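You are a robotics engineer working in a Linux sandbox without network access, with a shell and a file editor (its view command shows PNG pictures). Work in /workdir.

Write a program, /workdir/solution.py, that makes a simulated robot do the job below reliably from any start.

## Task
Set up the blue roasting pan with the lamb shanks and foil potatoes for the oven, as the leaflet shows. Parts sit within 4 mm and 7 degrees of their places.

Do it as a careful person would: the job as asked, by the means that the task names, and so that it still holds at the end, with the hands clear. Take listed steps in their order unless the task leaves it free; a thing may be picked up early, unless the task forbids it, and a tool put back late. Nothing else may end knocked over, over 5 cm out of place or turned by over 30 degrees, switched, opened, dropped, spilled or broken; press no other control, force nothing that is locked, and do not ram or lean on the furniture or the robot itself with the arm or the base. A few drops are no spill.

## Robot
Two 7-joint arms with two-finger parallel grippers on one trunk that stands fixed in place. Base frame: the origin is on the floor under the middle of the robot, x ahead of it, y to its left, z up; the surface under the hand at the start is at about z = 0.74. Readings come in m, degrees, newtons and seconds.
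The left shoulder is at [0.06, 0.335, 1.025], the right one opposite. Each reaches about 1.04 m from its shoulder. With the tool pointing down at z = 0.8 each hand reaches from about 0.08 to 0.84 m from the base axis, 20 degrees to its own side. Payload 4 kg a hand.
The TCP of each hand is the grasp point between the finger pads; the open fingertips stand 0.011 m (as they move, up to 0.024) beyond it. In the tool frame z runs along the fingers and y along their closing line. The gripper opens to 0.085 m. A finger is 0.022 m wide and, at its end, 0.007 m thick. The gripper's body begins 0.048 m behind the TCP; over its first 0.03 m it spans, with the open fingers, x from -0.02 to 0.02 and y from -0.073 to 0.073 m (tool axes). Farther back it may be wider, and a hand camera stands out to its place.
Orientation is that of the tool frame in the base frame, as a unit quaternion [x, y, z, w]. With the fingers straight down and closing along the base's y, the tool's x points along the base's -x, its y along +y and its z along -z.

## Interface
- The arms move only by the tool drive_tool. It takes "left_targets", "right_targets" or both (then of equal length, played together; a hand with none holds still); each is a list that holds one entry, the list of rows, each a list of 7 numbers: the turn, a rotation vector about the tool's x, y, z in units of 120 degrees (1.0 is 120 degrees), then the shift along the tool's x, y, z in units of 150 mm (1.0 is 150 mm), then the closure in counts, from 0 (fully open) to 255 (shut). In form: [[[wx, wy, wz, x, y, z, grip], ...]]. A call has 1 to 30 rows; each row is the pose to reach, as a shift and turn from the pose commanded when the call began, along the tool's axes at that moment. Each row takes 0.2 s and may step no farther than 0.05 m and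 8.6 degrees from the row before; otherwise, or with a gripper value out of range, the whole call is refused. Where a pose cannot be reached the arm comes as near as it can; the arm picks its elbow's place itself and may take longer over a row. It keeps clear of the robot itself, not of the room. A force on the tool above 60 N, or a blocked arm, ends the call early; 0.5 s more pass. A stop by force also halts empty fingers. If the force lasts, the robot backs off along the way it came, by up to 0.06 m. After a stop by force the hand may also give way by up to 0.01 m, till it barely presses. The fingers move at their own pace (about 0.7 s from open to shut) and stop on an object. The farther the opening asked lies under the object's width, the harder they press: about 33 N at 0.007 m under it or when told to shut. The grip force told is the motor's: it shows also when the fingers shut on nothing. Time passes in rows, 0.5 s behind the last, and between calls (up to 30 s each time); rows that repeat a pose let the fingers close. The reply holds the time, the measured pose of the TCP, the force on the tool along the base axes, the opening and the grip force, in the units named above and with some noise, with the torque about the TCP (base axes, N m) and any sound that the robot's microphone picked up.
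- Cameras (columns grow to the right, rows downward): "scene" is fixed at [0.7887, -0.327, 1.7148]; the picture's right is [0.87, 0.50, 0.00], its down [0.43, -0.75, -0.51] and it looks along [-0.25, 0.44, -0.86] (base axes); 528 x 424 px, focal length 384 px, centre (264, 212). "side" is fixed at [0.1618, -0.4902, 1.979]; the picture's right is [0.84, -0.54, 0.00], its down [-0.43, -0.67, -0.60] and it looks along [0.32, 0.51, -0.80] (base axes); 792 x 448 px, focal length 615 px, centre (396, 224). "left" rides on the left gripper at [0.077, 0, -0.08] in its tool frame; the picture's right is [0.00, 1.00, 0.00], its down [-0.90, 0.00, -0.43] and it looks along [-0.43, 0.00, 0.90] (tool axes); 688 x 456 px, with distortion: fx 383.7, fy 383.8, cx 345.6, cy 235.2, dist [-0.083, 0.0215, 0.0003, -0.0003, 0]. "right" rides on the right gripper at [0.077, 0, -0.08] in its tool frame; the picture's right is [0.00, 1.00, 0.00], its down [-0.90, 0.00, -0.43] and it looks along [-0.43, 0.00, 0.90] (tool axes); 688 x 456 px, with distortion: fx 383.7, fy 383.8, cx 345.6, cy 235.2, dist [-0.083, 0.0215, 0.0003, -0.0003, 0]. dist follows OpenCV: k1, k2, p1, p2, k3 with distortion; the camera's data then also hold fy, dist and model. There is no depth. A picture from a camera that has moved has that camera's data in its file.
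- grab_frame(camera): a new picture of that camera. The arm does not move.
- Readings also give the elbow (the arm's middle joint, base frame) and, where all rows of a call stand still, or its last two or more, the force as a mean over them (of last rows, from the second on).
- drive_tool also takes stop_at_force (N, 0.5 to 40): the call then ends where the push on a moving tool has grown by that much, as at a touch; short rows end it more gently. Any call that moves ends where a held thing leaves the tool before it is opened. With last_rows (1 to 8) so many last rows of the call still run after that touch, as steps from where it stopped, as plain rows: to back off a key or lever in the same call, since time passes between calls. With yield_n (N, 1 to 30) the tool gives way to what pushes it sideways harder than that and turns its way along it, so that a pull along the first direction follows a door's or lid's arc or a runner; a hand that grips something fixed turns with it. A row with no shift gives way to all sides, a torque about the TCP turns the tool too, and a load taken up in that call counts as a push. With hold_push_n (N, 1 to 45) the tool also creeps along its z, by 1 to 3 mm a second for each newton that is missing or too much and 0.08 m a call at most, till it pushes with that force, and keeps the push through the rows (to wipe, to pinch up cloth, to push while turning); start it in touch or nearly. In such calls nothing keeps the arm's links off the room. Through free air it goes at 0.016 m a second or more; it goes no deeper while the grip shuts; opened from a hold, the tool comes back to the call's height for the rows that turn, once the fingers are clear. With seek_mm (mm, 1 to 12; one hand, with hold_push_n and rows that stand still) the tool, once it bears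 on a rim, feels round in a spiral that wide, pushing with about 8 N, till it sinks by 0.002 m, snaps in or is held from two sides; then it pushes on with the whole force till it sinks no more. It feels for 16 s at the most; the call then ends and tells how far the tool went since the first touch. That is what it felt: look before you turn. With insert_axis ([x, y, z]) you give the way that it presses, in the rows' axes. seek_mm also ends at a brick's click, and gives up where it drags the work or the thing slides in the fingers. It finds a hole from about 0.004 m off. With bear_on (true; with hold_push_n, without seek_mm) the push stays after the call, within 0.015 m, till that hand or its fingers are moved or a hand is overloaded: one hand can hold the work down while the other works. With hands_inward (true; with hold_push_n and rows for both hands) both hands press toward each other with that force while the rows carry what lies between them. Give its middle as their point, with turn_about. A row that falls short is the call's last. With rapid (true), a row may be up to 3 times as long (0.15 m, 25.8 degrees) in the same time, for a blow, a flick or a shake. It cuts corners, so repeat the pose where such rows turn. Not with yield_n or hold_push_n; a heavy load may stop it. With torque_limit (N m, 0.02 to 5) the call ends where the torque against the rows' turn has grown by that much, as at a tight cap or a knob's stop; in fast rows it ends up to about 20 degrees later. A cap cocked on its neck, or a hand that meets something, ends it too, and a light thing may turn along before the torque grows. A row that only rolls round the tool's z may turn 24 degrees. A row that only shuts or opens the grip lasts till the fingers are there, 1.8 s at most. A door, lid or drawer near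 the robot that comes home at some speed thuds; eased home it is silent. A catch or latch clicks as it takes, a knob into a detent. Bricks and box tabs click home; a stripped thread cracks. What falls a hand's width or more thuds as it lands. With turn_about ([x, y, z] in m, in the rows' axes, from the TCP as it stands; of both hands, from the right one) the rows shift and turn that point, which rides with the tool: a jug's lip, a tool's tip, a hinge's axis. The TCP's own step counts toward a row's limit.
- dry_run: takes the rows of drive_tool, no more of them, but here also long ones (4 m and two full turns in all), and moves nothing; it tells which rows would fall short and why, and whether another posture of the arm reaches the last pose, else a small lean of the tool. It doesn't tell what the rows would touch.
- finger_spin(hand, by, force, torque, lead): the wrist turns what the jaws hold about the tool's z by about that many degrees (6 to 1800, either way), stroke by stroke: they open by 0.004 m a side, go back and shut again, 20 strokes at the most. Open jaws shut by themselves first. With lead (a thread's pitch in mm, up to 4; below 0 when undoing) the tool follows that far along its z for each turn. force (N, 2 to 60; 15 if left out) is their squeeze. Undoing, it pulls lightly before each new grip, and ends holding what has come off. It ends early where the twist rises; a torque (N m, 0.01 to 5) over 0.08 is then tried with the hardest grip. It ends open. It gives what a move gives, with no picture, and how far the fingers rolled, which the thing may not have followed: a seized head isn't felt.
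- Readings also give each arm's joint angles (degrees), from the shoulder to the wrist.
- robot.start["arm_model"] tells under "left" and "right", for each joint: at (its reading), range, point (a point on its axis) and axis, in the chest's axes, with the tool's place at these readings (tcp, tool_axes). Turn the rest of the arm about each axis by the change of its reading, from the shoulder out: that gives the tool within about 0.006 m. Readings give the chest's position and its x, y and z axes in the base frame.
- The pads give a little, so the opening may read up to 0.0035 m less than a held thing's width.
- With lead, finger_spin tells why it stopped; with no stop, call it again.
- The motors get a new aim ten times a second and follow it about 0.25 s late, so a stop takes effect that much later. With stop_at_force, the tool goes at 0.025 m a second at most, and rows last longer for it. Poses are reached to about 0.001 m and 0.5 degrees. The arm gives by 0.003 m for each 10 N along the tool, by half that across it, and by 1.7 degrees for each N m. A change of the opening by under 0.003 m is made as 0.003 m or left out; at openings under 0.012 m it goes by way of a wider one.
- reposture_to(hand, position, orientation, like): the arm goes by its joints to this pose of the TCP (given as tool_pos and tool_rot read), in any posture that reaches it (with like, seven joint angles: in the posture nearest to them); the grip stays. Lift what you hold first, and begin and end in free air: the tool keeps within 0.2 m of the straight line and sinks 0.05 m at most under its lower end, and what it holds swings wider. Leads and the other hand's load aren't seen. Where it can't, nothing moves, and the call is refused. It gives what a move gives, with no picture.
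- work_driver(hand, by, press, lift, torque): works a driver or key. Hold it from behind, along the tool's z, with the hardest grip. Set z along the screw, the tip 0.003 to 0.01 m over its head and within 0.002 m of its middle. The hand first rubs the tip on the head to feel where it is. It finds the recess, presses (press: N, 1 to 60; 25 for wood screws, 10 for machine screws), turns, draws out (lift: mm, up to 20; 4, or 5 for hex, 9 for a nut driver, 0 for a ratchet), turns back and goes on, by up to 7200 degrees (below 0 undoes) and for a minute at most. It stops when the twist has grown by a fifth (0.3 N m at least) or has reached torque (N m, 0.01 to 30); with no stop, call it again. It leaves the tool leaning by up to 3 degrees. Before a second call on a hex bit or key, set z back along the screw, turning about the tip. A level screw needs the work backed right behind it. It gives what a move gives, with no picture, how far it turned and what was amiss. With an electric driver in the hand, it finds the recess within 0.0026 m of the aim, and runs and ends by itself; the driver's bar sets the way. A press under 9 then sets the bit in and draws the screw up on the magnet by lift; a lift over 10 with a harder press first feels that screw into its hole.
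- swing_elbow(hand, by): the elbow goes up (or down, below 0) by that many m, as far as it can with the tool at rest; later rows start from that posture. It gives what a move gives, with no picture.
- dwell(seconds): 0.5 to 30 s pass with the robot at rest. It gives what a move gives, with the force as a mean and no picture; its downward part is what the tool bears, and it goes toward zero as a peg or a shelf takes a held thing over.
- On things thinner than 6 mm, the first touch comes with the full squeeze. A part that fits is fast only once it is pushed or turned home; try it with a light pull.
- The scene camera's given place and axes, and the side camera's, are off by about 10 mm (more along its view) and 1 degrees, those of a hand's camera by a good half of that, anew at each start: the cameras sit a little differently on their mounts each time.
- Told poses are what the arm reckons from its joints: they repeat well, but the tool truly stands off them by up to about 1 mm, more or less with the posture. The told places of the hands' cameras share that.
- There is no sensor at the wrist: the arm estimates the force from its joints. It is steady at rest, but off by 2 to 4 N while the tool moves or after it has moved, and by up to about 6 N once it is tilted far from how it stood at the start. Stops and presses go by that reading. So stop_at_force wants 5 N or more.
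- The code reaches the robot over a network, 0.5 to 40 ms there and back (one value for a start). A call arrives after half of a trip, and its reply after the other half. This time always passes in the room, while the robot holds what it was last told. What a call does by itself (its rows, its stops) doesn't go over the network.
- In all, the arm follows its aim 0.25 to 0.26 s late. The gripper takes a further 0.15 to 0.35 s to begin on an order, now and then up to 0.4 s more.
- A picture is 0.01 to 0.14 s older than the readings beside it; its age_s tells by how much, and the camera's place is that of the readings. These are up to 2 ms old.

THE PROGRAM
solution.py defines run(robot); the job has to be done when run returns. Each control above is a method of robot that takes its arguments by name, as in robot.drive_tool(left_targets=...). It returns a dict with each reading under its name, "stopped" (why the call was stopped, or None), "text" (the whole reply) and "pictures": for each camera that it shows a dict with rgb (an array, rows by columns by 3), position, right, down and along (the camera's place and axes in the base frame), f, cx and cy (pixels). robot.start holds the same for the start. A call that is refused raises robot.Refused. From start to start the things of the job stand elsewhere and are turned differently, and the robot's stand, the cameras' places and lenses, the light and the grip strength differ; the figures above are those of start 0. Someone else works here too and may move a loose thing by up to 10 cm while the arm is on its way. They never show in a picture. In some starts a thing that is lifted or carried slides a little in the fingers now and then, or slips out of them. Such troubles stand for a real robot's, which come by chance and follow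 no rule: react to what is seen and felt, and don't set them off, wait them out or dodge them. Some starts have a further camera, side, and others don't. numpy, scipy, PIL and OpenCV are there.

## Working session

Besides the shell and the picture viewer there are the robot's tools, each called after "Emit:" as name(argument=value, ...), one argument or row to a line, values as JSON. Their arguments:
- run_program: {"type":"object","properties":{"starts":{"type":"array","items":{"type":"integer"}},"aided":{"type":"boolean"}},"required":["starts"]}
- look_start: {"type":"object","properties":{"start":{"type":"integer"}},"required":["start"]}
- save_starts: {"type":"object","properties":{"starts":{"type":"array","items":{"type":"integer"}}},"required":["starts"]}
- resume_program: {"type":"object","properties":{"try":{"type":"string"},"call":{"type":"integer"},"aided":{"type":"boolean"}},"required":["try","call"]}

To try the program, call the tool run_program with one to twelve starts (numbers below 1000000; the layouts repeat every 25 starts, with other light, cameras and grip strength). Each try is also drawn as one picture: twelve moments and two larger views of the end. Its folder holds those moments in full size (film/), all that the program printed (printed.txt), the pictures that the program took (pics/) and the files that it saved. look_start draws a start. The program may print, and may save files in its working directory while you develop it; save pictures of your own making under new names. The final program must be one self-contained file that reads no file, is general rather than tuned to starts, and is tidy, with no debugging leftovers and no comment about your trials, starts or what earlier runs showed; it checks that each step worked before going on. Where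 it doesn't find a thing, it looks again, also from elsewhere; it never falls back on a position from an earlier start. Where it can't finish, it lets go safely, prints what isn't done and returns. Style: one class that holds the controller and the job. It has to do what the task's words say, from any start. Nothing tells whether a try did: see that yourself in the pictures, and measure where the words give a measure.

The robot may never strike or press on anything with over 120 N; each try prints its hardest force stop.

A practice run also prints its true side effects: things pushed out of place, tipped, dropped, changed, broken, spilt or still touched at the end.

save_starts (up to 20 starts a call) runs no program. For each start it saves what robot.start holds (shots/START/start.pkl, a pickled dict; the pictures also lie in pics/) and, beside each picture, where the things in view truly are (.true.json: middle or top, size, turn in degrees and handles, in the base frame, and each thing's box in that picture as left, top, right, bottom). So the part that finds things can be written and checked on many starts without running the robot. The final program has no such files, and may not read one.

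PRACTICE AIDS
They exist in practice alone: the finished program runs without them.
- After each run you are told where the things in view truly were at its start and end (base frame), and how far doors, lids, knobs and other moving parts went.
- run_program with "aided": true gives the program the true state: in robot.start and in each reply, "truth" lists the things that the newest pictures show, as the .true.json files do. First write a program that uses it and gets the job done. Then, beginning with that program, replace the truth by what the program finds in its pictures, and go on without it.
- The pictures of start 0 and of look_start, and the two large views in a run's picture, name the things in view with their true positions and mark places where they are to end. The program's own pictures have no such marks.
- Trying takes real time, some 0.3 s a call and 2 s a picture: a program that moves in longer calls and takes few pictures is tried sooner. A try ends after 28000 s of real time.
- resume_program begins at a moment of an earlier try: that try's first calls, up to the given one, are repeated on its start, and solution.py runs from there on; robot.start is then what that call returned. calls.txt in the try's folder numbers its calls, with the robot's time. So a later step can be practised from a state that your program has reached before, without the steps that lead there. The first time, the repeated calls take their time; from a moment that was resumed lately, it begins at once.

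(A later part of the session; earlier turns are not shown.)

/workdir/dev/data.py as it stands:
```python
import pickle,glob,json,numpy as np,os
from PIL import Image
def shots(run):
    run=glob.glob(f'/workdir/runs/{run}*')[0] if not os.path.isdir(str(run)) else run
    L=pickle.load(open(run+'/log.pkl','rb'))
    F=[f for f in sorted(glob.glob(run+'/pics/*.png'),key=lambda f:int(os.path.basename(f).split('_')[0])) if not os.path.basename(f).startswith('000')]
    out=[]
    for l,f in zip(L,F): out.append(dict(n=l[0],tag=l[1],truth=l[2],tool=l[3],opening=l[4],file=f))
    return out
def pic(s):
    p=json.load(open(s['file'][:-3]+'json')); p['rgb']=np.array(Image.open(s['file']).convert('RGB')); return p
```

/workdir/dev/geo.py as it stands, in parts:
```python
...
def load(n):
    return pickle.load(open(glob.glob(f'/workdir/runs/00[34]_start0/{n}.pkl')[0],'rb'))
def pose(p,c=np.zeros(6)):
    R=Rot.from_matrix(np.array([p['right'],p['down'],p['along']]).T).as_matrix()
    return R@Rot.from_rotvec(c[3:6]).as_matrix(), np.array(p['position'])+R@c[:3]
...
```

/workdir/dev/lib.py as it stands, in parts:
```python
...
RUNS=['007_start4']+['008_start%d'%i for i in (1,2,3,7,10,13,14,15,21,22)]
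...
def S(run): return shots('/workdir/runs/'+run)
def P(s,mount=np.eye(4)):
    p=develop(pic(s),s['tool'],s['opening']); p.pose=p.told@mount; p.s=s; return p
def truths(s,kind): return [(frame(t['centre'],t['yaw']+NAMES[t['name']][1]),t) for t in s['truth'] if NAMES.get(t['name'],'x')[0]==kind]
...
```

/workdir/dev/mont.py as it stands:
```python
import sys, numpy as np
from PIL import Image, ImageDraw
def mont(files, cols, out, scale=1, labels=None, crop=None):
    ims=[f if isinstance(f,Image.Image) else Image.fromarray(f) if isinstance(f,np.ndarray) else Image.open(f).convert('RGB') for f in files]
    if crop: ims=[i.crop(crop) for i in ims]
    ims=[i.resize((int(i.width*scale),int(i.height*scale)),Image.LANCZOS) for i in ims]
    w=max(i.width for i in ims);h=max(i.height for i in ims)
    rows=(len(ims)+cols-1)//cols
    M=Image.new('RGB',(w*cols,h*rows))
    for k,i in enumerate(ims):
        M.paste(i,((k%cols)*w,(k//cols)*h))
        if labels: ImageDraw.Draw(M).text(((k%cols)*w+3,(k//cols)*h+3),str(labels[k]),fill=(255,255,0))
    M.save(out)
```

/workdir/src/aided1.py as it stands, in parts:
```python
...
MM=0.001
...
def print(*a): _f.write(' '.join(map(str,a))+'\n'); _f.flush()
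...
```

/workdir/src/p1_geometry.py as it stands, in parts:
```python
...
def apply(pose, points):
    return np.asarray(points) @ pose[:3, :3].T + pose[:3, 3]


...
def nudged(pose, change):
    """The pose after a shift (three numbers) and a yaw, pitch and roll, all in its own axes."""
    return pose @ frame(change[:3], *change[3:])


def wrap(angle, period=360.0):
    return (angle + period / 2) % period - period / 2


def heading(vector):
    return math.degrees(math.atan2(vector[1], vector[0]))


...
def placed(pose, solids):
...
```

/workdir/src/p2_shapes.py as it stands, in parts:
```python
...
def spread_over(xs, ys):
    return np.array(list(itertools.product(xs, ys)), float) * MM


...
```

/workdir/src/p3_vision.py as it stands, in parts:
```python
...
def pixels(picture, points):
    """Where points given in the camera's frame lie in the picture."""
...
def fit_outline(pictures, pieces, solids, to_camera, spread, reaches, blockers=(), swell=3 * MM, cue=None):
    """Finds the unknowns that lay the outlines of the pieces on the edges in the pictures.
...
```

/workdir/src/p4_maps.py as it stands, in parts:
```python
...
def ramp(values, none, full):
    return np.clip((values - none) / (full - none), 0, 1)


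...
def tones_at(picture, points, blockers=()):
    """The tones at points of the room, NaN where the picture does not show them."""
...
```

```bash
cd /workdir; cat src/p3_vision.py src/p4_maps.py
```

```text
# ---------------------------------------------------------------- pictures

def develop(shot, tool, opening):
    """A picture of the hand camera, with what is needed to measure in it."""
    told = np.eye(4)
    told[:3, :3] = Rotation.from_matrix(np.array([shot["right"], shot["down"], shot["along"]]).T).as_matrix()
    told[:3, 3] = apply(tool, LENS)
    return Record(rgb=cv2.GaussianBlur(np.asarray(shot["rgb"], np.float32), (0, 0), 0.9), told=told, pose=told,
                  focal=np.array([shot["f"], shot.get("fy", shot["f"])]), centre=np.array([shot["cx"], shot["cy"]]),
                  dist=np.array(shot.get("dist", np.zeros(5)), float), fingers=placed(tool, finger_solids(opening)))


def pixels(picture, points):
    """Where points given in the camera's frame lie in the picture."""
    flat = np.clip(points[:, :2] / np.maximum(points[:, 2:], 1e-3), -1.5, 1.5)
    k1, k2, p1, p2, k3 = picture.dist
    x, y = flat.T
    r = x * x + y * y
    gain = 1 + r * (k1 + r * (k2 + r * k3))
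    bent = np.c_[x * gain + 2 * p1 * x * y + p2 * (r + 2 * x * x), y * gain + p1 * (r + 2 * y * y) + 2 * p2 * x * y]
    return bent * picture.focal + picture.centre


def within(picture, spots, border=4):
    height, width = picture.rgb.shape[:2]
    return ((spots >= border) & (spots <= [width - 1 - border, height - 1 - border])).all(axis=-1)


def sample(image, spots):
    spots = spots.astype(np.float32)
    return cv2.remap(image, spots[..., 0], spots[..., 1], cv2.INTER_LINEAR, borderMode=cv2.BORDER_REPLICATE)


def outline(piece, to_camera, spacing):
    """Evenly spaced points on a solid's outline as the camera sees it, and the way the outline runs there."""
    seen = apply(to_camera, piece.corners)
    flat = seen[:, :2] / np.maximum(seen[:, 2:], 1e-3)
    ring = cv2.convexHull(flat.astype(np.float32), returnPoints=False).ravel()
    ring = np.append(ring, ring[0])
    lengths = norm(np.diff(flat[ring], axis=0), axis=1) * seen[ring[1:], 2].clip(0.02)
    ends = np.r_[0, np.cumsum(lengths)]
    count = max(4, int(ends[-1] / spacing))
    marks = (np.arange(count) + 0.5) * ends[-1] / count
    sides = np.searchsorted(ends, marks) - 1
    runs = np.diff(piece.corners[ring], axis=0)[sides]
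    points = piece.corners[ring[sides]] + runs * ((marks - ends[sides]) / lengths[sides])[:, None]
    return points, runs / norm(runs, axis=1, keepdims=True)


def edges_across(picture, spots, normals, reach, cue, count=6):
    """The strongest edges along each outward normal: their offsets in pixels and their weights from 0 to 1.

    A cue tells how the colour inside differs from that outside; without one any change counts.
    """
    offsets = np.arange(-reach - 2, reach + 3.0)
    line = spots[:, None] + offsets[:, None] * normals[:, None]
    aside = (normals[:, ::-1] * [1, -1])[:, None]
    strip = sum(sample(picture.rgb, line + aside * step) for step in (-2, 0, 2)) / 3
    change, level = strip[:, 2:] - strip[:, :-2], (strip[:, 2:] + strip[:, :-2]) / 2
    brightness = norm(level, axis=2) + 1e-6
    shading = (change * level).sum(axis=2) / brightness
    size = np.sqrt(shading ** 2 + 9 * np.maximum((change ** 2).sum(axis=2) - shading ** 2, 0))
    if cue is not None:
        size = np.maximum(-change @ cue, 0)
    before, here, after = size[:, :-2], size[:, 1:-1], size[:, 2:]
    contrast = (here / (brightness[:, 1:-1] + 40)) ** 2
    weights = np.where((here > before) & (here >= after), contrast / (contrast + 0.08 ** 2), 0)
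    spot = offsets[2:-2] + (0.5 * (before - after) / np.minimum(before - 2 * here + after, -1e-6)).clip(-1, 1)
    best = np.argsort(-weights, axis=1)[:, :count]
    return np.take_along_axis(spot, best, 1), np.take_along_axis(weights, best, 1)


def fit_outline(pictures, pieces, solids, to_camera, spread, reaches, blockers=(), swell=3 * MM, cue=None):
    """Finds the unknowns that lay the outlines of the pieces on the edges in the pictures.

    to_camera(unknowns, picture) leads from the thing's frame to the camera's, spread is how far each
    unknown may be off, and reaches are the search widths of the passes in pixels. The result holds the
    unknowns, how well the edges agree (0 to 1) and the share of the outline that was in view.
    """
    spread = np.asarray(spread, float)
    free = np.flatnonzero(spread)
    random = np.random.default_rng(0)
    scaled = np.zeros(len(free))
    result = Record(unknowns=0 * spread, match=0.0, share=0.0)

    def unknowns(values):
        full = np.zeros(len(spread))
        full[free] = values * spread[free]
        return full

    for reach in reaches:
        slopes, offsets, weights, total = [], [], [], 0
        for picture in pictures:
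            view = to_camera(unknowns(scaled), picture)
            points, runs = map(np.vstack, zip(*(outline(piece, view, 4 * MM) for piece in pieces)))
            showing = ~hidden(points, inverse(view)[:3, 3], solids)
            total += showing.sum()
            spots, world, eye = pixels(picture, apply(view, points)), apply(picture.pose @ view, points), picture.pose[:3, 3]
            showing &= within(picture, spots) & ~hidden(world, eye, picture.fingers, swell) & ~hidden(world, eye, blockers)
            if not showing.any():
                continue
            points, runs, spots = points[showing], runs[showing], spots[showing]
            along = pixels(picture, apply(view, points + runs * MM)) - spots
            normals = along[:, ::-1] * [1, -1] / (norm(along, axis=1, keepdims=True) + 1e-9)
            moves = [pixels(picture, apply(to_camera(unknowns(scaled + step), picture), points)) - spots
                     for step in 0.01 * np.eye(len(free))]
            slopes.append(100 * np.einsum("knd,nd->nk", moves, normals))
            found = edges_across(picture, spots, normals, reach, cue)
            offsets.append(found[0])
            weights.append(found[1])
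        if sum(map(len, slopes)) < 12:
            return Record(unknowns=0 * spread, match=0.0, share=0.0)
        slopes, offsets, weights = np.vstack(slopes), np.vstack(offsets), np.vstack(weights)
        leverage = np.sqrt(np.einsum("nk,kl,nl->n", slopes, inverse(slopes.T @ slopes + np.eye(len(free))), slopes))
        votes = leverage / leverage.sum()

        def agreement(steps, width):
            misses = offsets.astype(np.float32) - (steps @ slopes.T).astype(np.float32)[..., None]
            return weights.astype(np.float32) * np.exp(-0.5 * np.minimum((misses / width) ** 2, 30))

        def merit(steps, width):
            return agreement(steps, width).max(axis=-1) @ votes - 0.004 * ((scaled + steps) ** 2).sum(axis=-1)

        def settle(step, widths):
            for width in widths:
                pull = agreement(step, width)
                hold = pull.max(axis=1) / 4
                aim = (pull * offsets).sum(axis=1) / (pull.sum(axis=1) + 1e-9)
                step = np.linalg.solve(slopes.T * hold @ slopes + np.eye(len(free)), slopes.T @ (hold * aim) - scaled)
            return step

        stiffness = np.eye(len(free)) + slopes.T @ slopes / len(slopes) / (0.3 * reach) ** 2 * len(free)
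        scatter = np.linalg.cholesky(inverse(stiffness))
        step = np.zeros(len(free))
        for size in (1.2, 0.5, 0.2):
            steps = step + size * np.r_[np.zeros((1, len(free))), random.normal(size=(400, len(free)))] @ scatter.T
            step = steps[np.argmax(merit(steps, max(1.2, 0.1 * size * reach)))]
        step = max(settle(step, np.geomspace(2, 1, 6)), settle(0 * step, np.geomspace(reach / 2, 1, 14)),
                   key=lambda step: merit(step, 1.5))
        scaled = scaled + step
        result = Record(unknowns=unknowns(scaled), match=agreement(step, 1.5).max(axis=1) @ votes,
                        share=len(slopes) / max(total, 1))
    return result


# ---------------------------------------------------------------- colour maps

def tones(rgb):
    """Lightness, warmth and greenness, as logarithms so that light and colour cast only shift them."""
    red, green, blue = np.moveaxis(np.log(rgb + 10), -1, 0)
    return np.stack([(red + green + blue) / 3, red - blue, green - (red + blue) / 2], axis=-1)


def ramp(values, none, full):
    return np.clip((values - none) / (full - none), 0, 1)


def likeness(colour, tone):
    """How much tones, taken relative to the wooden top, are of the named colour (0 to 1)."""
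    light, warm, green = np.moveaxis(tone, -1, 0)
    if colour == "blue":
        return ramp(warm, -0.58, -0.72)
    if colour == "grey":
        return ramp(warm, -0.28, -0.39) * ramp(warm, -0.72, -0.6) * ramp(light, -1.0, -0.7)
    if colour == "meat":
        return ramp(green, -0.06, -0.11) * ramp(green, -0.27, -0.21) * ramp(warm, -0.36, -0.24) * ramp(light, -0.15, -0.35)
    if colour == "red":
        return ramp(green, -0.2, -0.26) * ramp(warm, -0.3, -0.1)
    return ramp(warm, -0.22, -0.14) * ramp(np.abs(green), 0.08, 0.05)


def tones_at(picture, points, blockers=()):
    """The tones at points of the room, NaN where the picture does not show them."""
    spots = pixels(picture, apply(inverse(picture.pose), points))
    shown = np.flatnonzero(within(picture, spots))
    eye = picture.pose[:3, 3]
    shown = shown[~hidden(points[shown], eye, picture.fingers, 3 * MM) & ~hidden(points[shown], eye, blockers)]
    result = np.full((len(points), 3), np.nan, np.float32)
    columns, rows = spots[shown].round().astype(int).T
    result[shown] = tones(picture.rgb[rows, columns])
    return result


def known_mean(values, axis=None, least=0.0):
    """The mean of the values that are not NaN; NaN where no more than the share `least` of them is known."""
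    known = np.isfinite(values)
    mean = np.where(known, values, 0).sum(axis=axis) / np.maximum(known.sum(axis=axis), 1)
    return np.where(known.mean(axis=axis) > least, mean, np.nan)


def colour_map(pictures, wood, colour, area, height, blockers=()):
    """A plan of a level area (x from, x to, y from, y to): how much each cell is of a colour."""
    xs, ys = np.arange(area[0], area[1], CELL), np.arange(area[2], area[3], CELL)
    points = np.stack(np.broadcast_arrays(xs[:, None], ys, height), axis=-1).reshape(-1, 3)
    views = [likeness(colour, tones_at(picture, points, blockers) - wood) for picture in pictures]
    return Record(xs=xs, ys=ys, height=height, cells=known_mean(np.array(views), axis=0).reshape(len(xs), len(ys)))


def best_matches(plan, stencil, count):
    """The poses at which the plan is most nearly filled inside a stencil and empty round it, with their scores."""
    border = 120
    cells = np.pad(plan.cells, border, constant_values=np.nan)
    width = 2 * int(norm(stencil.zones[0][1], axis=1).min() / CELL) + 1
    near = cv2.dilate((plan.cells > 0.5).astype(np.uint8), np.ones((width, width), np.uint8))
    places = 2 * np.argwhere(near[::2, ::2])
    if not len(places):
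        return []
    index = (places + border) @ [cells.shape[1], 1]
    yaws = np.arange(0, 180 if stencil.twofold else 360, 5)
    scores = np.zeros((len(yaws), len(places)))
    for row, yaw in zip(scores, yaws):
        for weight, points in stencil.zones:
            offsets = (points @ frame(yaw=yaw)[:2, :2].T / CELL).round().astype(int) @ [cells.shape[1], 1]
            row += weight * np.nan_to_num(known_mean(cells.ravel()[index[:, None] + offsets], 1, 0.4), nan=0.4)
    best, scores, found = scores.argmax(axis=0), scores.max(axis=0), []
    while len(found) < count and scores.max() > 0.3:
        k = scores.argmax()
        found.append((frame([plan.xs[places[k, 0]], plan.ys[places[k, 1]], plan.height], yaws[best[k]]), scores[k]))
        scores[norm(places - places[k], axis=1) * CELL < 0.035] = 0
    return found
```

```bash
cd /workdir; cat src/aided1.py; cat dev/lib.py
```

```text
import math, pickle
from types import SimpleNamespace as Record
import cv2
import numpy as np
from scipy.spatial.transform import Rotation
MM=0.001
_f=open('dev.txt','w')
def print(*a): _f.write(' '.join(map(str,a))+'\n'); _f.flush()
SHOULDER=np.array([0.06,0.335,1.025])
def frame(pos=(0,0,0), yaw=0.0, pitch=0.0, roll=0.0):
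    T=np.eye(4); T[:3,:3]=Rotation.from_euler('ZYX',[yaw,pitch,roll],degrees=True).as_matrix(); T[:3,3]=pos; return T
inv=np.linalg.inv
def shifted(T,d):
    T=T.copy(); T[:3,3]+=d; return T
def wrap(a,p=360.): return (a+p/2)%p-p/2
FLIP=np.diag([1.,-1,-1])
def attitude(yaw,lean):
    return (Rotation.from_rotvec([lean[1],-lean[0],0],degrees=True)*Rotation.from_euler('z',yaw,degrees=True)).as_matrix()@FLIP
def split(R):
    z=R[:,2]; h=math.hypot(z[0],z[1]); lean=z[:2]/max(h,1e-9)*math.degrees(math.atan2(h,-z[2]))
    Q=attitude(0,lean).T@R
    return math.degrees(math.atan2(-Q[1,0],Q[0,0])),lean
def tool(pos,yaw=0,lean=(0,0)):
    T=np.eye(4); T[:3,:3]=attitude(yaw,lean); T[:3,3]=pos; return T
def bearing(p): return math.degrees(math.atan2(p[1]-SHOULDER[1],p[0]-SHOULDER[0]))
def unit(a): return np.array([math.cos(math.radians(a)),math.sin(math.radians(a))])
def tip(w): return math.sqrt(0.05715**2-(w/2-0.0055)**2)-0.0329
def reach(T): return np.linalg.norm(T[:3,3]-0.3095*T[:3,2]-SHOULDER)
NAMES={'pan divider':('divider',90),'bone rest':('rest',0),'potato rack':('rack',90),'lamb shank':('shank',0),'foil-wrapped potato':('potato',0),'blue roasting pan':('pan',90)}
class Job:
    def __init__(s,robot):
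        s.robot=robot; s.reply=robot.start; s.opening=0.085; s.n=0; s.log=[]; s.truth=robot.start['truth']
    def call(s,name,**k):
        o=getattr(s.robot,name)(**k); s.n+=1
        if name=='grab_frame':
            s.truth=o['truth']; s.log.append((s.n,s.tag,o['truth'],s.measured(),s.reply['left_opening'])); pickle.dump(s.log,open('log.pkl','wb'))
        else: s.reply=o; s.truth=o['truth']
        for l in o['text'].split('\n'):
            if not l.startswith(('time_s','left_','right_','chest','left joints','right joints','taken','stops so')) and 'as was asked' not in l: print('      !',s.n,l[:200])
        return o
    def snap(s,tag,cam='left'):
        s.tag=tag; return s.call('grab_frame',camera=cam)
    def things(s,kind):
        return [Record(T=frame(t['centre'],t['yaw']+NAMES[t['name']][1]),tilt=t['tilt'],t=t) for t in s.truth if NAMES.get(t['name'],'x')[0]==kind]
    def near(s,kind,p):
        L=s.things(kind)
        return min(L,key=lambda t:np.linalg.norm(t.T[:3,3]-p)) if L else None
    def measured(s):
        T=np.eye(4); T[:3,:3]=Rotation.from_quat(s.reply['left_tool_rot']).as_matrix(); T[:3,3]=s.reply['left_tool_pos']; return T
    def rows(s,T,step):
        y,l=split(T[:3,:3]); y0=s.yaw; l0=split(s.T[:3,:3])[1]
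        y=y0+wrap(y-y0); rel=y-bearing(T[:3,3])
        if rel>195: y-=360
        if rel<-180: y+=360
        d=T[:3,3]-s.T[:3,3]
        n=max(1,math.ceil(np.linalg.norm(d)/step),math.ceil((abs(y-y0)+np.linalg.norm(l-l0))/8))
        s.yaw=y
        return [tool(s.T[:3,3]+d*k/n,y0+(y-y0)*k/n,l0+(l-l0)*k/n) for k in range(1,n+1)]
    def move(s,*Ts,step=0.04,guard=None,opening=None):
        if opening is not None: s.opening=opening
        g=float(np.clip(255*(1-s.opening/0.0855),0,255))
        still=Ts[0] is s.T; s.T=s.measured(); Ts=[s.T] if still else Ts
        T0=s.T; path=[]
        for T in Ts: path+=s.rows(T,step); s.T=T
        s.T=T0
        while path:
            part,path=path[:20],path[20:]
            rows=[]
            for T in part:
                D=inv(s.T)@T; rows.append([*map(float,Rotation.from_matrix(D[:3,:3]).as_rotvec(degrees=True)/120),*map(float,D[:3,3]/0.15),g])
            o=s.call('drive_tool',left_targets=[rows],**({'stop_at_force':guard} if guard else {}))
            s.T=part[-1]
            if o['stopped'] or 'out of reach' in o['text']:
                s.T=s.measured(); s.yaw+=wrap(split(s.T[:3,:3])[0]-s.yaw); return False
        return True
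    def travel(s,T,z):
        def lim(p): return np.array([min(p[0],s.pan[0,3]+0.02),min(p[1],s.wall-0.15),max(p[2],z)])
        def at(T,p): T=T.copy(); T[:3,3]=p; return T
        a,b=s.T,T
        P=[at(a,[*a[:2,3],max(a[2,3],z)]),at(a,lim(a[:3,3])),at(b,lim(b[:3,3])),at(b,[*b[:2,3],max(b[2,3],z)]),b]
        Q=[];last=a
        for X in P:
            if not np.allclose(X,last,atol=1e-4): Q.append(X); last=X
        return s.move(*Q) if Q else True
    def view(s,p,dist=0.24,yaw=None):
        az=bearing(p); best=None
        for lean in range(0,60,5):
            T=tool([0,0,0],az,lean*unit(az)); a=T[:3,:3]@[-0.43,0,0.903]
            T[:3,3]=p-a*dist-T[:3,:3]@[0.077,0,-0.08]; T[1,3]=min(T[1,3],s.wall-0.11)
            if 0.3<reach(T)<0.7 and (best is None or abs(lean-20)<best[0]): best=(abs(lean-20),T)
        return best[1]
    def grasp(s,point,w,over,roll=0,pitch=0,yaw=0):
        G=frame(point,yaw)@frame(roll=roll)@frame(pitch=pitch); G[:3,:3]=G[:3,:3]@FLIP
        return G@frame([0,0,over-tip(w)])
    def report(s,tag,kind,goal):
        t=s.near(kind,goal[:3,3])
        if t is None: print(tag,'not in view'); return
        D=inv(goal)@t.T
        print(f'   {tag} t={s.reply["time_s"]} err',np.round(D[:3,3]*1000,1),'yaw',round(wrap(math.degrees(math.atan2(D[1,0],D[0,0])),180)),'tilt',t.tilt,'open',s.reply['left_opening'])
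    def do(s,kind,T,goal,w,pre,point,over,roll,rel):
        for attempt in range(4):
            s.travel(s.view(T[:3,3]),0.88); s.snap('look '+kind)
            t=s.near(kind,T[:3,3])
            if t is None: print('lost',kind); return
            T=t.T
            if t.tilt>5: print(kind,'tilted',t.t)
            if t.tilt>60: return
            best=None
            for flip in ((0,) if kind=='shank' else (0,180)):
              for gyaw in (range(-90,90,10) if kind=='rack' else (0,)):
                for pitch in (range(0,-60,-5) if kind=='rack' else (0,-5,-10,-15,-20,5,10,15,20)):
                  for pf in ((0,180) if kind in('rest','rack') else (0,)):
                    G=s.grasp(point,w,over,roll,pitch,gyaw); A=T@frame(yaw=flip)@G; Bp=goal@frame(yaw=pf)@G
                    if max(reach(A),reach(shifted(A,[0,0,0.08])),reach(Bp),reach(shifted(Bp,[0,0,0.08])))>0.722: continue
                    if (A@[0.1,0,-0.09,1])[1]>s.wall-0.03: continue
                    c=abs(pitch)+0.1*sum(abs(wrap(split(X[:3,:3])[0]-bearing(X[:3,3]))) for X in (A,Bp))
                    if best is None or c<best[0]: best=(c,G,A,Bp,flip,pf,pitch)
            if best is None: print('unreachable',kind); return
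            c,G,A,Bp,flip,pf,pitch=best
            if kind=='shank' and T[1,3]>s.wall-0.06-(0.03 if roll==0 else 0): print('skip wall shank'); return
            s.opening=pre
            s.travel(shifted(A,[0,0,0.05]),0.88); s.snap('hover '+kind)
            t=s.near(kind,T[:3,3])
            if t is None or np.linalg.norm(t.T[:3,3]-T[:3,3])>0.003: print(kind,'moved at hover',t and t.T[:3,3]-T[:3,3]); continue
            ok=s.move(A,guard=10)
            t=s.near(kind,T[:3,3])
            if t is None or np.linalg.norm(t.T[:3,3]-T[:3,3])>0.003: print(kind,'moved at down',t and t.T[:3,3]-T[:3,3]); continue
            s.move(s.T,opening=0); print(kind,'pitch',pitch,'ok',ok,'grip',s.reply['left_opening'],s.reply['left_finger_force'],s.reply['left_joint angles'])
            s.report('grip',kind,s.measured()@inv(G))
            s.move(shifted(s.T,[0,0,0.08]),step=0.02); s.report('lift',kind,s.measured()@inv(G))
            if s.reply['left_opening']<w*0.6: print('DROP at lift',s.near(kind,T[:3,3]).t); s.move(s.T,opening=pre); continue
            ok=s.travel(shifted(Bp,[0,0,0.065]),Bp[2,3]+0.075); s.snap('above '+kind); s.report('above',kind,s.measured()@inv(G))
            if s.reply['left_opening']<w*0.6:
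                s.snap('drop','scene'); t=s.near(kind,s.T[:3,3]); print('DROP carry',t and t.t); s.move(s.T,opening=pre)
                if t: T=t.T
                continue
            t=s.near(kind,s.T[:3,3]); 
            if t is not None:
                d=t.T[:3,3]-(s.measured()@inv(G))[:3,3]
                if np.linalg.norm(d)>0.002: Bp=shifted(Bp,-d); s.move(shifted(Bp,[0,0,0.065]))
            pass
            ok=s.move(shifted(Bp,[0,0,0.008]),guard=8) and s.move(shifted(Bp,[0,0,-0.001]),step=0.002,guard=7)
            print('   set',ok,np.round((s.measured()-Bp)[:3,3]*1000,1),s.reply['left_force'],s.reply['left_joint angles'])
            s.report('set',kind,goal)
            s.move(s.T,opening=rel); s.report('open',kind,goal)
            s.move(s.T@frame([0,0,-0.05]),step=0.01); s.opening=0.085
            s.travel(s.view(goal[:3,3]),0.88); s.snap('check '+kind); s.report('END',kind,goal)
            return
    def run(s):
        s.call('reposture_to',hand='right',position=[0.35,-0.42,1.08],orientation=[1,0,0,0],like=[-15,0,0,100,0,80,15])
        s.T=tool([0.5,0.335,1.08],0,(15,0)); s.yaw=0
        s.call('reposture_to',hand='left',position=s.T[:3,3].tolist(),orientation=Rotation.from_matrix(s.T[:3,:3]).as_quat().tolist(),like=[0,15,0,95,0,55,0])
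        print(s.reply['time_s'],s.reply['left_joint angles'],s.reply['right_joint angles'])
        seen={}
        def note():
            for t in s.truth:
                if t['name'] in NAMES: seen[(t['name'],round(t['centre'][0],2),round(t['centre'][1],2))]=t
        note()
        for p,l in (([0.52,0.335,1.1],(20,0)),([0.45,0.55,1.08],(15,0)),([0.45,0.1,1.08],(15,0)),([0.68,0.1,1.05],(30,-10)),([0.66,0.55,1.05],(25,10))):
            s.move(tool(p,bearing(p)*0.3,l)); s.snap('survey'); note()
        s.truth=list(seen.values()); parts={k:s.things(k) for k in('pan','divider','rest','rack','shank','potato')}
        if not parts['pan']:
            b=[t for t in s.robot.start['truth'] if t['name']=='flame ring'][0]['centre']; s.pan=frame([b[0]+0.1,b[1]+0.535,0.745])
        else: s.pan=frame([*parts['pan'][0].T[:2,3],0.745])
        s.wall=s.pan[1,3]+0.419
        P=s.pan[:3,3]
        for yaw,lean,d in((0,25,0.3),(-80,12,0.28),(80,12,0.28),(0,0,0.22)):
            T=tool([0,0,0],yaw,(lean,0)); T[:3,3]=P-T[:3,:3]@[-0.43,0,0.903]*d-T[:3,:3]@[0.077,0,-0.08]
            s.move(T); s.snap('pan')
        g=lambda x,y,z,yaw=0: s.pan@frame([x*MM,y*MM,z*MM],yaw)
        s.do('divider',parts['divider'][0].T,g(0,0,22),0.003,0.02,[0,0,0],6*MM,0,0.02)
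        s.do('rest',parts['rest'][0].T,g(46,76,21,90),0.003,0.02,[0,0,0],-1*MM,0,0.02)
        s.do('rack',parts['rack'][0].T,g(0,-77,28),0.018,0.04,[0,0,20*MM],12*MM,0,0.04)
        sh=sorted(parts['shank'],key=lambda t:-t.T[1,3])
        s.do('shank',sh[0].T,g(0,109,29),0.056,0.072,[-15*MM,0,0],5*MM,20,0.06)
        s.do('shank',sh[1].T,g(0,43,29),0.052,0.072,[-5*MM,0,0],4*MM,0,0.056)
        for t,(x,y,r) in zip(parts['potato'],((48,-110,-20),(-48,-110,-20),(48,-44,0),(-48,-44,0))):
            s.do('potato',t.T,g(x,y,28),0.051,0.068,[0,0,0],5*MM,r,0.055)
        s.travel(s.view(P,0.3),0.9); s.snap('final')
def run(robot):
    np.set_printoptions(suppress=True,precision=4)
    Job(robot).run()
import sys,glob,pickle,time
sys.path.insert(0,'/workdir/dev')
for _f in sorted(glob.glob('/workdir/src/p[1-4]_*.py')): exec(compile(open(_f).read(),_f,'exec'))
from data import shots,pic
from mont import mont
np.set_printoptions(precision=2,suppress=True,linewidth=200)
RUNS=['007_start4']+['008_start%d'%i for i in (1,2,3,7,10,13,14,15,21,22)]
NAMES={'pan divider':('divider',90),'bone rest':('rest',0),'potato rack':('rack',90),'lamb shank':('shank',0),'foil-wrapped potato':('potato',0),'blue roasting pan':('pan',90)}
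def S(run): return shots('/workdir/runs/'+run)
def P(s,mount=np.eye(4)):
    p=develop(pic(s),s['tool'],s['opening']); p.pose=p.told@mount; p.s=s; return p
def truths(s,kind): return [(frame(t['centre'],t['yaw']+NAMES[t['name']][1]),t) for t in s['truth'] if NAMES.get(t['name'],'x')[0]==kind]
def overlay(p,T,pieces,solids=(),im=None,col=(0,255,0),sp=0.003,k=2):
    if im is None: im=cv2.resize(np.clip(pic(p.s)['rgb']*1.2,0,255).astype(np.uint8),None,fx=k,fy=k,interpolation=cv2.INTER_CUBIC)
    V=inverse(p.pose)@T
    for pc in pieces:
        pts,_=outline(pc,V,sp); pts=pts[~hidden(pts,inverse(V)[:3,3],solids)]
        for u in pixels(p,apply(V,pts)):
            if abs(u).max()<5000: cv2.circle(im,tuple(int(round(v)) for v in (u*k+(k-1)/2)),1,col,-1)
    return im
```

```bash
cd /workdir; cat dev/t_pot.py; cat dev/t_fit.py; cat dev/data.py; cat dev/t_cal.py; cat dev/t_det.py; ls view | tail -30; ls runs
```

```text
from lib import *
cal=pickle.load(open('cal.pkl','rb')); K=KINDS['potato']; A={'look':[], 'check':[]}
xs,ys=np.meshgrid(np.arange(-55,55,.3),np.arange(-40,40,.3))
for run in RUNS:
    m=cal[run][0]
    for s in S(run):
        if s['tag'] not in('look potato','check potato'): continue
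        p=P(s,m)
        for T,t in truths(s,'potato'):
            v=p.pose[:3,3]-T[:3,3]; v/=norm(v)
            if t['tilt']>3 or v[2]<0.98: continue
            X=apply(T,np.c_[xs.ravel(),ys.ravel(),0*xs.ravel()]*MM); sp=pixels(p,apply(inverse(p.pose),X)).reshape(*xs.shape,2)
            A[s['tag'].split()[0]].append((sample(p.rgb,sp),run,t['yaw']))
print({k:len(v) for k,v in A.items()})
L=A['look']; ims=[np.clip(a*1.25,0,255).astype(np.uint8) for a,_,_ in L[::len(L)//14][:14]]+[np.clip(np.mean([a for a,_,_ in L],0)*1.25,0,255).astype(np.uint8)]
C=A['check']; ims+=[a.astype(np.uint8) for a,_,_ in C[::len(C)//9][:9]]+[np.mean([a for a,_,_ in C],0).astype(np.uint8)]
mont(ims,5,'../view/a.png',1)
M=np.mean([tones(a)-np.median(tones(a)[:20].reshape(-1,3),0) for a,_,_ in L],0); cy,cx=133,183
for nm,pr in (('x',(M[cy,cx:cx+180]+M[cy,cx:cx-180:-1])/2),('y',(M[cy:cy+130,cx]+M[cy:cy-130:-1,cx])/2)):
    print(nm,[(round(i*.3,1),*[round(float(v),2) for v in pr[i]]) for i in range(len(pr)-90,len(pr)-20,4)])
from lib import *
cal=pickle.load(open('cal.pkl','rb')); rng=np.random.default_rng(1)
def meas(K,T,pics,sp,re,bl=()):
    sp=np.array(sp,float); sp[:3]*=MM
    r=fit_outline(pics,K.edges,K.solids,lambda u,p:inverse(p.pose)@nudged(T,u),sp,re,bl); return nudged(T,r.unknowns),r
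def err(T,G):
    D=inverse(G)@T; return [*D[:3,3]*1000,wrap(heading(D[:3,0]),180),math.degrees(math.asin(D[2,0]))]
def cen(s,p,kind): 
    L=truths(s,kind)
    return min(L,key=lambda a:norm(pixels(p,apply(inverse(p.pose),a[0][None,:3,3]))-[345,270])) if L else (None,None)
for kind in sys.argv[1:]:
  K=KINDS[kind]; E={}; t0=time.time()
  for run in RUNS:
    m,pan,_=cal[run]; sh=S(run); walls=placed(pan,PAN_WALLS)
    for i,s in enumerate(sh):
        if not s['tag'].endswith(kind): continue
        tag=s['tag'].split()[0]; p=P(s,m); G,t=cen(s,p,kind)
        if G is None or t['tilt']>10: continue
        if tag=='above' and norm(G[:3,3]-s['tool'][:3,3])>0.03: continue
        if norm(pixels(p,apply(inverse(p.pose),G[None,:3,3]))-[345,270])>130: continue
        T0=nudged(G,rng.normal(size=6)*[.003,.003,.002,3,0,0])
        add=lambda k,T,r:E.setdefault(k,[]).append(err(T,G)+[r.match,r.share,RUNS.index(run),i])
        if tag in('look','check'):
            T,r=meas(K,T0,[p],[5,5,4,5,2,0],(14,6),walls); add(tag,T,r); last=(p,T,G)
            if tag=='look': T,r=meas(K,moved_to(T0,[*T0[:2,3],G[2,3]]),[p],[5,5,0,5,0,0],(14,6),walls); add('look z',T,r)
        if tag=='hover' and norm(last[2]-G)<0.003:
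            T,r=meas(K,last[1],[p],[2,2,2,2,0,0],(10,5),walls); add('hover',T,r)
            T,r=meas(K,last[1],[p,last[0]],[3,3,4,3,2,0],(10,5),walls); add('both',T,r)
        if tag=='above':
            T0=nudged(G,rng.normal(size=6)*[.003,.0005,.003,.5,3,0])
            T,r=meas(K,T0,[p],[4,1.5,4,2,4,0],(24,12,6)); add(tag,T,r)
  print(kind,round(time.time()-t0))
  for k,e in E.items():
    e=np.array(e); print('  %-7s'%k,len(e),'mean',e[:,:5].mean(0),'sd',e[:,:5].std(0),'max',abs(e[:,:5]).max(0),'match',e[:,5].min().round(2),np.median(e[:,5]).round(2),'share',e[:,6].min().round(2))
import pickle,glob,json,numpy as np,os
from PIL import Image
def shots(run):
    run=glob.glob(f'/workdir/runs/{run}*')[0] if not os.path.isdir(str(run)) else run
    L=pickle.load(open(run+'/log.pkl','rb'))
    F=[f for f in sorted(glob.glob(run+'/pics/*.png'),key=lambda f:int(os.path.basename(f).split('_')[0])) if not os.path.basename(f).startswith('000')]
    out=[]
    for l,f in zip(L,F): out.append(dict(n=l[0],tag=l[1],truth=l[2],tool=l[3],opening=l[4],file=f))
    return out
def pic(s):
    p=json.load(open(s['file'][:-3]+'json')); p['rgb']=np.array(Image.open(s['file']).convert('RGB')); return p
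from lib import *
out={}
for run in RUNS:
    sh=S(run); pan=[t for s in sh for t in truths(s,'pan')][0][0]; pan=frame([*pan[:2,3],0.745])
    pics=[P(s) for s in sh if s['tag']=='pan']+[P(sh[0])]
    t0=time.time()
    pan0=nudged(pan,[0.004,-0.005,0,1,0,0])
    def tc(u,p): return inverse(p.told@frame(u[6:9],*u[9:]))@nudged(pan0,u[:6])
    sp=[.01,.01,.001,2,0,0,.006,.006,.006,.7,.7,.7]
    r=fit_outline(pics,[PAN_LINING],PAN_WALLS,tc,sp,(30,20,10,5),swell=0.008,cue=np.array([1.5,0,-1.5]))
    u=r.unknowns; print(run,'pan',(nudged(pan0,u[:6])-pan)[:3,3]*1000,round(u[3]+1,2),'mount',u[6:9]*1000,u[9:],round(r.match,2),round(r.share,2),round(time.time()-t0,1))
    out[run]=(frame(u[6:9],*u[9:]),nudged(pan0,u[:6]),pan)
pickle.dump(out,open('/workdir/dev/cal.pkl','wb'))
from lib import *
cal=pickle.load(open('cal.pkl','rb'))
for run in RUNS:
    m,pan,true=cal[run]; sh=S(run)[:9]; t0=time.time()
    raw=[P(s) for s in sh[:5]]
    g=np.c_[spread_over(range(330,600,10),range(0,600,10)),np.full(27*60,TABLE)]
    wood=np.nanmedian(np.vstack([tones_at(p,g) for p in raw]),0)
    b=best_matches(colour_map(raw,wood,'blue',(.45,.95,.1,.7),0.78),PAN_STENCIL,2)
    print(run,'pan',[((T-true)[:2,3]*1000,wrap(heading(T[:3,0]),180),round(s,2)) for T,s in b],round(time.time()-t0,1))
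    pics=[P(s,m) for s in sh]; py=pan[1,3]; px=pan[0,3]
    block=placed(pan,PAN_WALLS+[box((-500,500),(418,600),(-10,500)),solid([(x,y,z) for y in (-200,380) for x,z in ((158,-5),(300,260),(340,-5))])])
    for k,n in (('divider',1),('rest',1),('rack',1),('shank',2),('potato',4)):
        K=KINDS[k]; t0=time.time()
        pl=colour_map(pics,wood,K.colour,(.24,1.06,-.25,py+.43),TABLE+K.level,block); t1=time.time()
        b=best_matches(pl,K.stencil,n+1); TT=[T for s in sh for T,t in truths(s,k)]; o=[]
        for T,s in b:
            G=min(TT,key=lambda G:norm((G-T)[:2,3])); o.append('%.2f(%.0f,%.0f)'%(s,norm((G-T)[:2,3])*1000,wrap(heading(T[:3,0])-heading(G[:3,0]),180 if K.stencil.twofold else 360)))
        print('   ',k,*o,'| %.1f %.1f'%(t1-t0,time.time()-t1))
a.png
b.png
c.png
003_start0
004_start0
005_start0
006_start0
007_start4
008_start1
008_start10
008_start13
008_start14
008_start15
008_start2
008_start21
008_start22
008_start3
008_start7
```

View /workdir/start0/pics/000_scene.png

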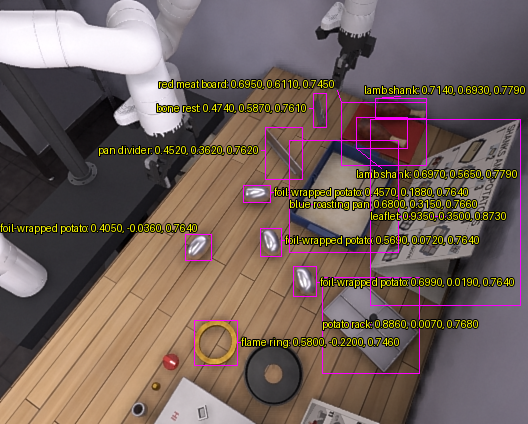

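```bash
cd /workdir/dev; cat mont.py; cat > t_v3.py <<'E'
from lib import *
ims=[]
for run in RUNS[:3]:
    sh=S(run)
    for tag in ('look potato','hover potato','check potato','final'):
        L=[s for s in sh if s['tag']==tag]
        if L: ims.append(pic(L[-1])['rgb'])
mont(ims,4,'../view/a.png',0.7)
E
python3 t_v3.py
```

```text
import sys, numpy as np
from PIL import Image, ImageDraw
def mont(files, cols, out, scale=1, labels=None, crop=None):
    ims=[f if isinstance(f,Image.Image) else Image.fromarray(f) if isinstance(f,np.ndarray) else Image.open(f).convert('RGB') for f in files]
    if crop: ims=[i.crop(crop) for i in ims]
    ims=[i.resize((int(i.width*scale),int(i.height*scale)),Image.LANCZOS) for i in ims]
    w=max(i.width for i in ims);h=max(i.height for i in ims)
    rows=(len(ims)+cols-1)//cols
    M=Image.new('RGB',(w*cols,h*rows))
    for k,i in enumerate(ims):
        M.paste(i,((k%cols)*w,(k//cols)*h))
        if labels: ImageDraw.Draw(M).text(((k%cols)*w+3,(k//cols)*h+3),str(labels[k]),fill=(255,255,0))
    M.save(out)
```

View /workdir/view/a.png

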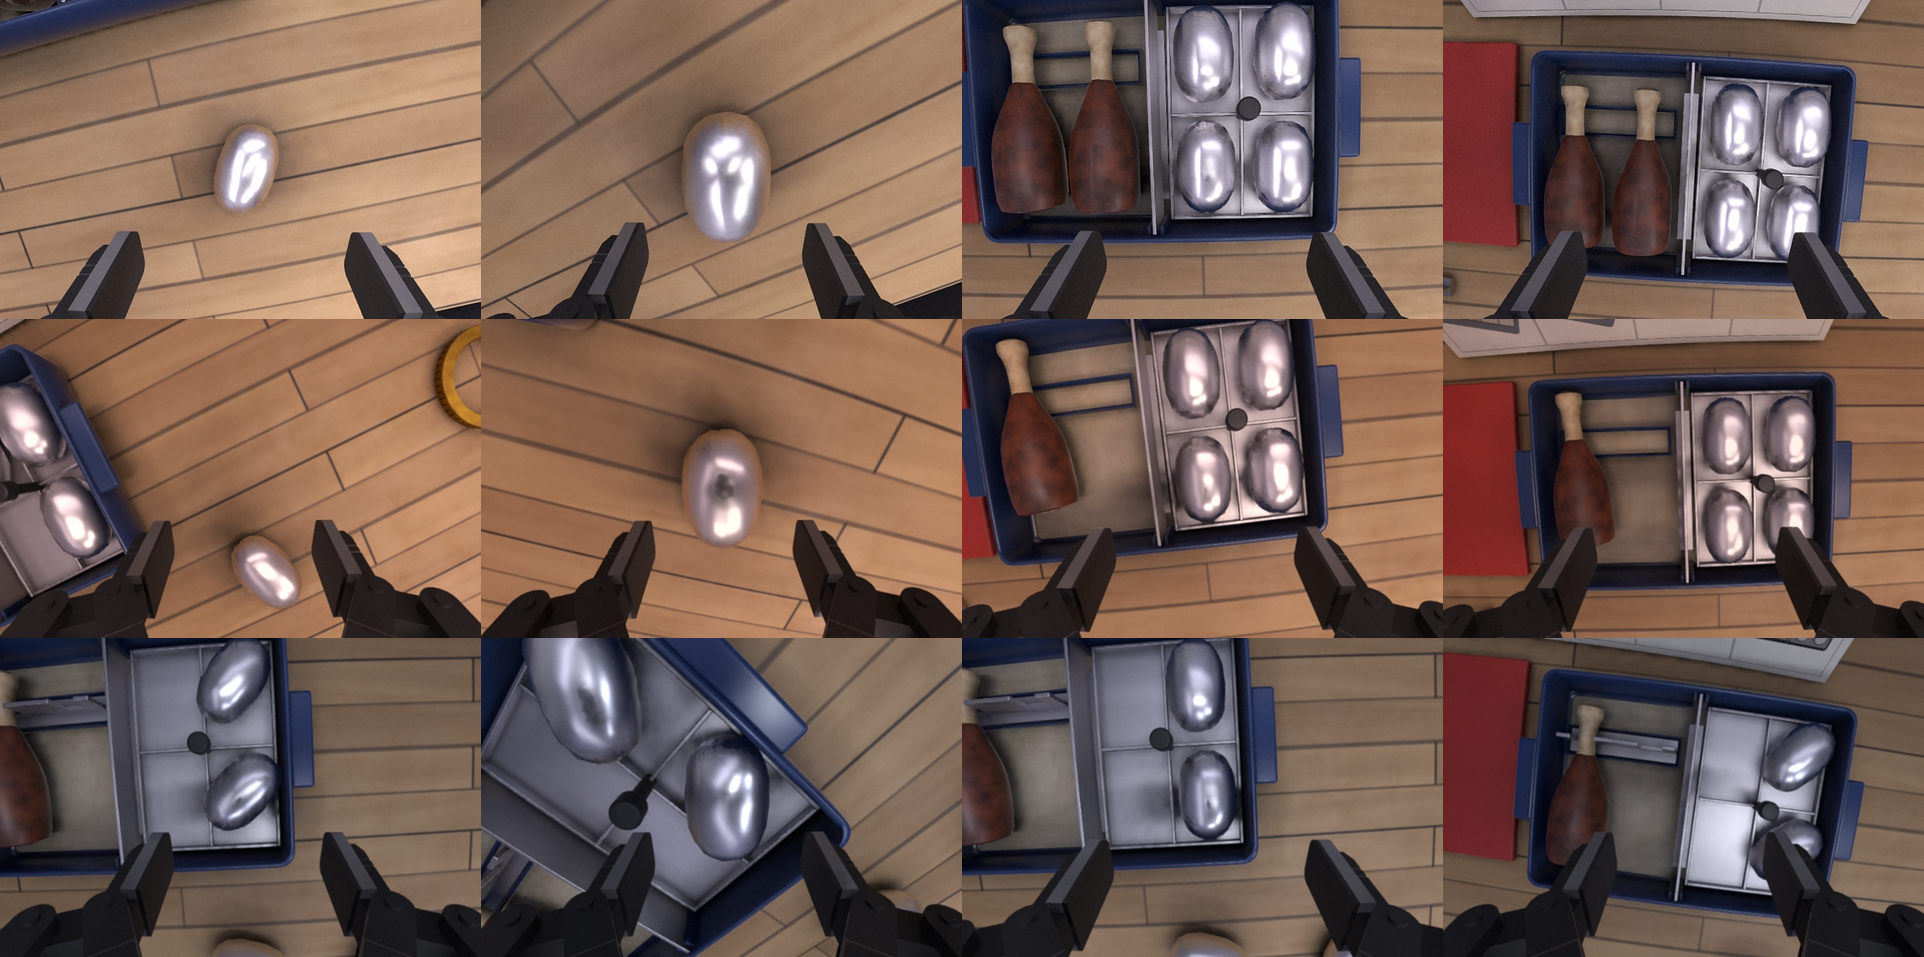

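```bash
cd /workdir/dev; cat > t_pot2.py <<'E'
from lib import *
cal=pickle.load(open('cal.pkl','rb')); K=KINDS['potato']; rng=np.random.default_rng(0)
def err(T,G):
    D=inverse(G)@T; return [*D[:2,3]*1000,wrap(heading(D[:3,0]),180)]
def core(p,T,wood,lo,hi,k):
    for _ in range(3):
        g=spread_over(np.arange(-50,50.1,1),np.arange(-34,34.1,1)); g=g[norm(g/[.05,.034],axis=1)<1]
        v=p.pose[:3,3]-T[:3,3]; v/=norm(v)
        X=apply(T,np.c_[g,np.full(len(g),k*MM)])
        t=tones_at(p,X)-wood
        w=ramp(np.nan_to_num(t[:,1]),lo,hi)*(np.nan_to_num(t[:,0])>-0.8)
        c=w@g/w.sum(); C=((g-c).T*w)@(g-c)
        T=nudged(T,[*c,0,0.5*math.degrees(math.atan2(2*C[0,1],C[0,0]-C[1,1])),0,0])
    return T,v,w.sum()
D=[]
for run in RUNS:
    m=cal[run][0]; sh=S(run)
    raw=[P(s) for s in sh[:5]]
    g=np.c_[spread_over(range(330,600,10),range(0,600,10)),np.full(27*60,TABLE)]
    wood=np.nanmedian(np.vstack([tones_at(p,g) for p in raw]),0)
    for i,s in enumerate(sh):
        if s['tag'] not in('look potato','hover potato'): continue
        p=P(s,m)
        for G,t in truths(s,'potato'):
            if t['tilt']>3 or G[2,3]>0.768: continue
            if norm(pixels(p,apply(inverse(p.pose),G[None,:3,3]))-[345,240])>130: continue
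            D.append((s['tag'],p,G,wood,run,i))
for lo,hi,k in ((-.1,-.3,14),(-.15,-.25,14),(-.2,-.35,14),(-.15,-.25,10),(-.15,-.25,18)):
  for tag in ('look potato','hover potato'):
    E=[]
    for tg,p,G,wood,run,i in D:
        if tg!=tag: continue
        T,v,a=core(p,nudged(G,rng.normal(size=6)*[.003,.003,0,3,0,0]),wood,lo,hi,k); E.append(err(T,G)+[v[2],a,*( (T-G)[:2,3]*1000)])
    E=np.array(E); e=E[E[:,3]>0.97] if tag[0]=='l' else E
    print(lo,hi,k,tag,len(e),'mean',e.mean(0),'sd',e.std(0),'max',abs(e).max(0)[:3])
E
python3 t_pot2.py
```

```text
-0.1 -0.3 14 look potato 45 mean [   0.24   -0.17    0.5     0.99 2258.44    0.73   -0.21] sd [ 0.95  0.9   1.68  0.   68.99  0.76  0.79] max [2.08 2.57 4.17]
-0.1 -0.3 14 hover potato 46 mean [   0.34   -0.37    0.95    0.88 2334.94    2.51   -0.33] sd [ 3.34  1.66  1.77  0.03 63.29  1.92  2.02] max [6.82 4.81 4.3 ]
-0.15 -0.25 14 look potato 45 mean [   0.25   -0.17    0.47    0.99 2248.96    0.7    -0.23] sd [ 0.91  0.87  1.61  0.   69.07  0.71  0.79] max [1.99 2.51 4.35]
-0.15 -0.25 14 hover potato 46 mean [   0.36   -0.37    0.95    0.88 2330.24    2.48   -0.32] sd [ 3.28  1.66  1.71  0.03 63.04  1.9   1.99] max [6.8  4.79 4.43]
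-0.2 -0.35 14 look potato 45 mean [   0.16   -0.2     0.52    0.99 2085.1     0.63   -0.16] sd [ 0.88  0.85  1.62  0.   69.35  0.72  0.79] max [2.12 2.72 4.67]
-0.2 -0.35 14 hover potato 46 mean [   0.35   -0.36    1.02    0.88 2166.9     2.31   -0.29] sd [ 3.12  1.51  1.72  0.03 67.71  1.82  1.87] max [6.73 4.46 5.51]
-0.15 -0.25 10 look potato 45 mean [   0.23   -0.13    0.47    0.99 2329.25    0.34   -0.07] sd [ 0.72  0.74  1.58  0.   71.93  0.67  0.75] max [1.76 2.47 4.16]
-0.15 -0.25 10 hover potato 46 mean [   0.45   -0.27    0.93    0.88 2475.4     1.08    0.04] sd [ 1.29  1.2   1.69  0.03 65.85  1.06  1.04] max [3.36 4.15 4.57]
-0.15 -0.25 18 look potato 45 mean [   0.27   -0.21    0.47    0.99 2168.74    1.08   -0.36] sd [ 1.15  1.07  1.63  0.   66.32  0.79  0.83] max [2.29 2.8  4.29]
-0.15 -0.25 18 hover potato 46 mean [   0.26   -0.46    0.94    0.89 2189.21    3.88   -0.67] sd [ 5.49  2.28  1.73  0.03 62.36  2.94  3.38] max [10.38  5.43  4.43]
```

```bash
cd /workdir/dev; sed -i 's/^for lo,hi,k in .*/for lo,hi,k in ((-.15,-.3,8),(-.15,-.3,6)):/' t_pot2.py; python3 t_pot2.py; cat > t_pot3.py <<'E'
from lib import *
cal=pickle.load(open('cal.pkl','rb')); K=KINDS['potato']; rng=np.random.default_rng(0)
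def err(T,G):
    D=inverse(G)@T; return [*D[:2,3]*1000,wrap(heading(D[:3,0]),180)]
D=[]
for run in RUNS:
    m,pan,_=cal[run]; sh=S(run)
    for i,s in enumerate(sh):
        if s['tag'] not in('check potato','final'): continue
        p=P(s,m)
        for G,t in truths(s,'potato'):
            if t['tilt']>3 or abs(G[2,3]-0.773)>.002: continue
            if norm(pixels(p,apply(inverse(p.pose),G[None,:3,3]))-[345,200])>170: continue
            D.append((s['tag'],p,G,nudged(G,rng.normal(size=6)*[.002,.002,0,3,0,0]),pan,run,i))
pickle.dump([(d[0],d[2],d[5],d[6]) for d in D],open('potD.pkl','wb'))
for name,cue in (('none',None),('dark',-np.ones(3)*.6),('dark1.2',-np.ones(3)*1.2),('dark red',-np.array([2,0,0.]))):
  for re in ((10,5),):
    E=[]
    for tg,p,G,T0,pan,run,i in D:
        r=fit_outline([p],K.edges,K.solids,lambda u,p:inverse(p.pose)@nudged(T0,u),[.003,.003,0,4,0,0],re,placed(pan,PAN_WALLS),cue=cue)
        E.append(err(nudged(T0,r.unknowns),G)+[r.match])
    e=np.array(E); print(name,re,len(e),'mean',e.mean(0),'sd',e.std(0),'p95',np.percentile(abs(e),95,axis=0)[:3],'max',abs(e).max(0)[:3],e[:,3].min())
E
python3 t_pot3.py
```

```text
-0.15 -0.3 8 look potato 45 mean [   0.19   -0.11    0.48    0.99 2315.36    0.12    0.01] sd [ 0.66  0.72  1.61  0.   72.54  0.65  0.75] max [1.68 2.51 4.43]
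-0.15 -0.3 8 hover potato 46 mean [   0.5    -0.23    0.98    0.88 2492.68    0.32    0.22] sd [ 0.94  1.07  1.67  0.03 69.05  0.92  1.16] max [2.31 3.73 4.78]
-0.15 -0.3 6 look potato 45 mean [   0.19   -0.09    0.47    0.99 2355.78   -0.06    0.09] sd [ 0.64  0.73  1.59  0.   75.01  0.65  0.75] max [1.79 2.49 4.38]
-0.15 -0.3 6 hover potato 46 mean [   0.55   -0.18    0.97    0.87 2566.58   -0.38    0.4 ] sd [ 1.65  1.11  1.67  0.03 71.48  1.11  1.66] max [3.46 3.44 4.83]
none (10, 5) 115 mean [ 0.18 -0.   -0.53  0.73] sd [0.88 1.13 1.76 0.08] p95 [1.59 2.15 3.91] max [4.74 4.56 9.38] 0.4651933438227589
dark (10, 5) 115 mean [ 0.15 -0.12 -0.38  0.63] sd [0.67 0.74 0.9  0.1 ] p95 [1.46 1.47 1.88] max [1.78 2.11 3.27] 0.3474510500313964
dark1.2 (10, 5) 115 mean [ 0.17 -0.08 -0.37  0.69] sd [0.68 0.82 1.16 0.11] p95 [1.44 1.51 2.49] max [1.78 2.66 7.36] 0.3924319482049094
dark red (10, 5) 115 mean [ 0.15 -0.1  -0.33  0.66] sd [0.67 0.76 0.93 0.1 ] p95 [1.44 1.5  2.12] max [1.78 2.13 3.18] 0.3850146123230973
```

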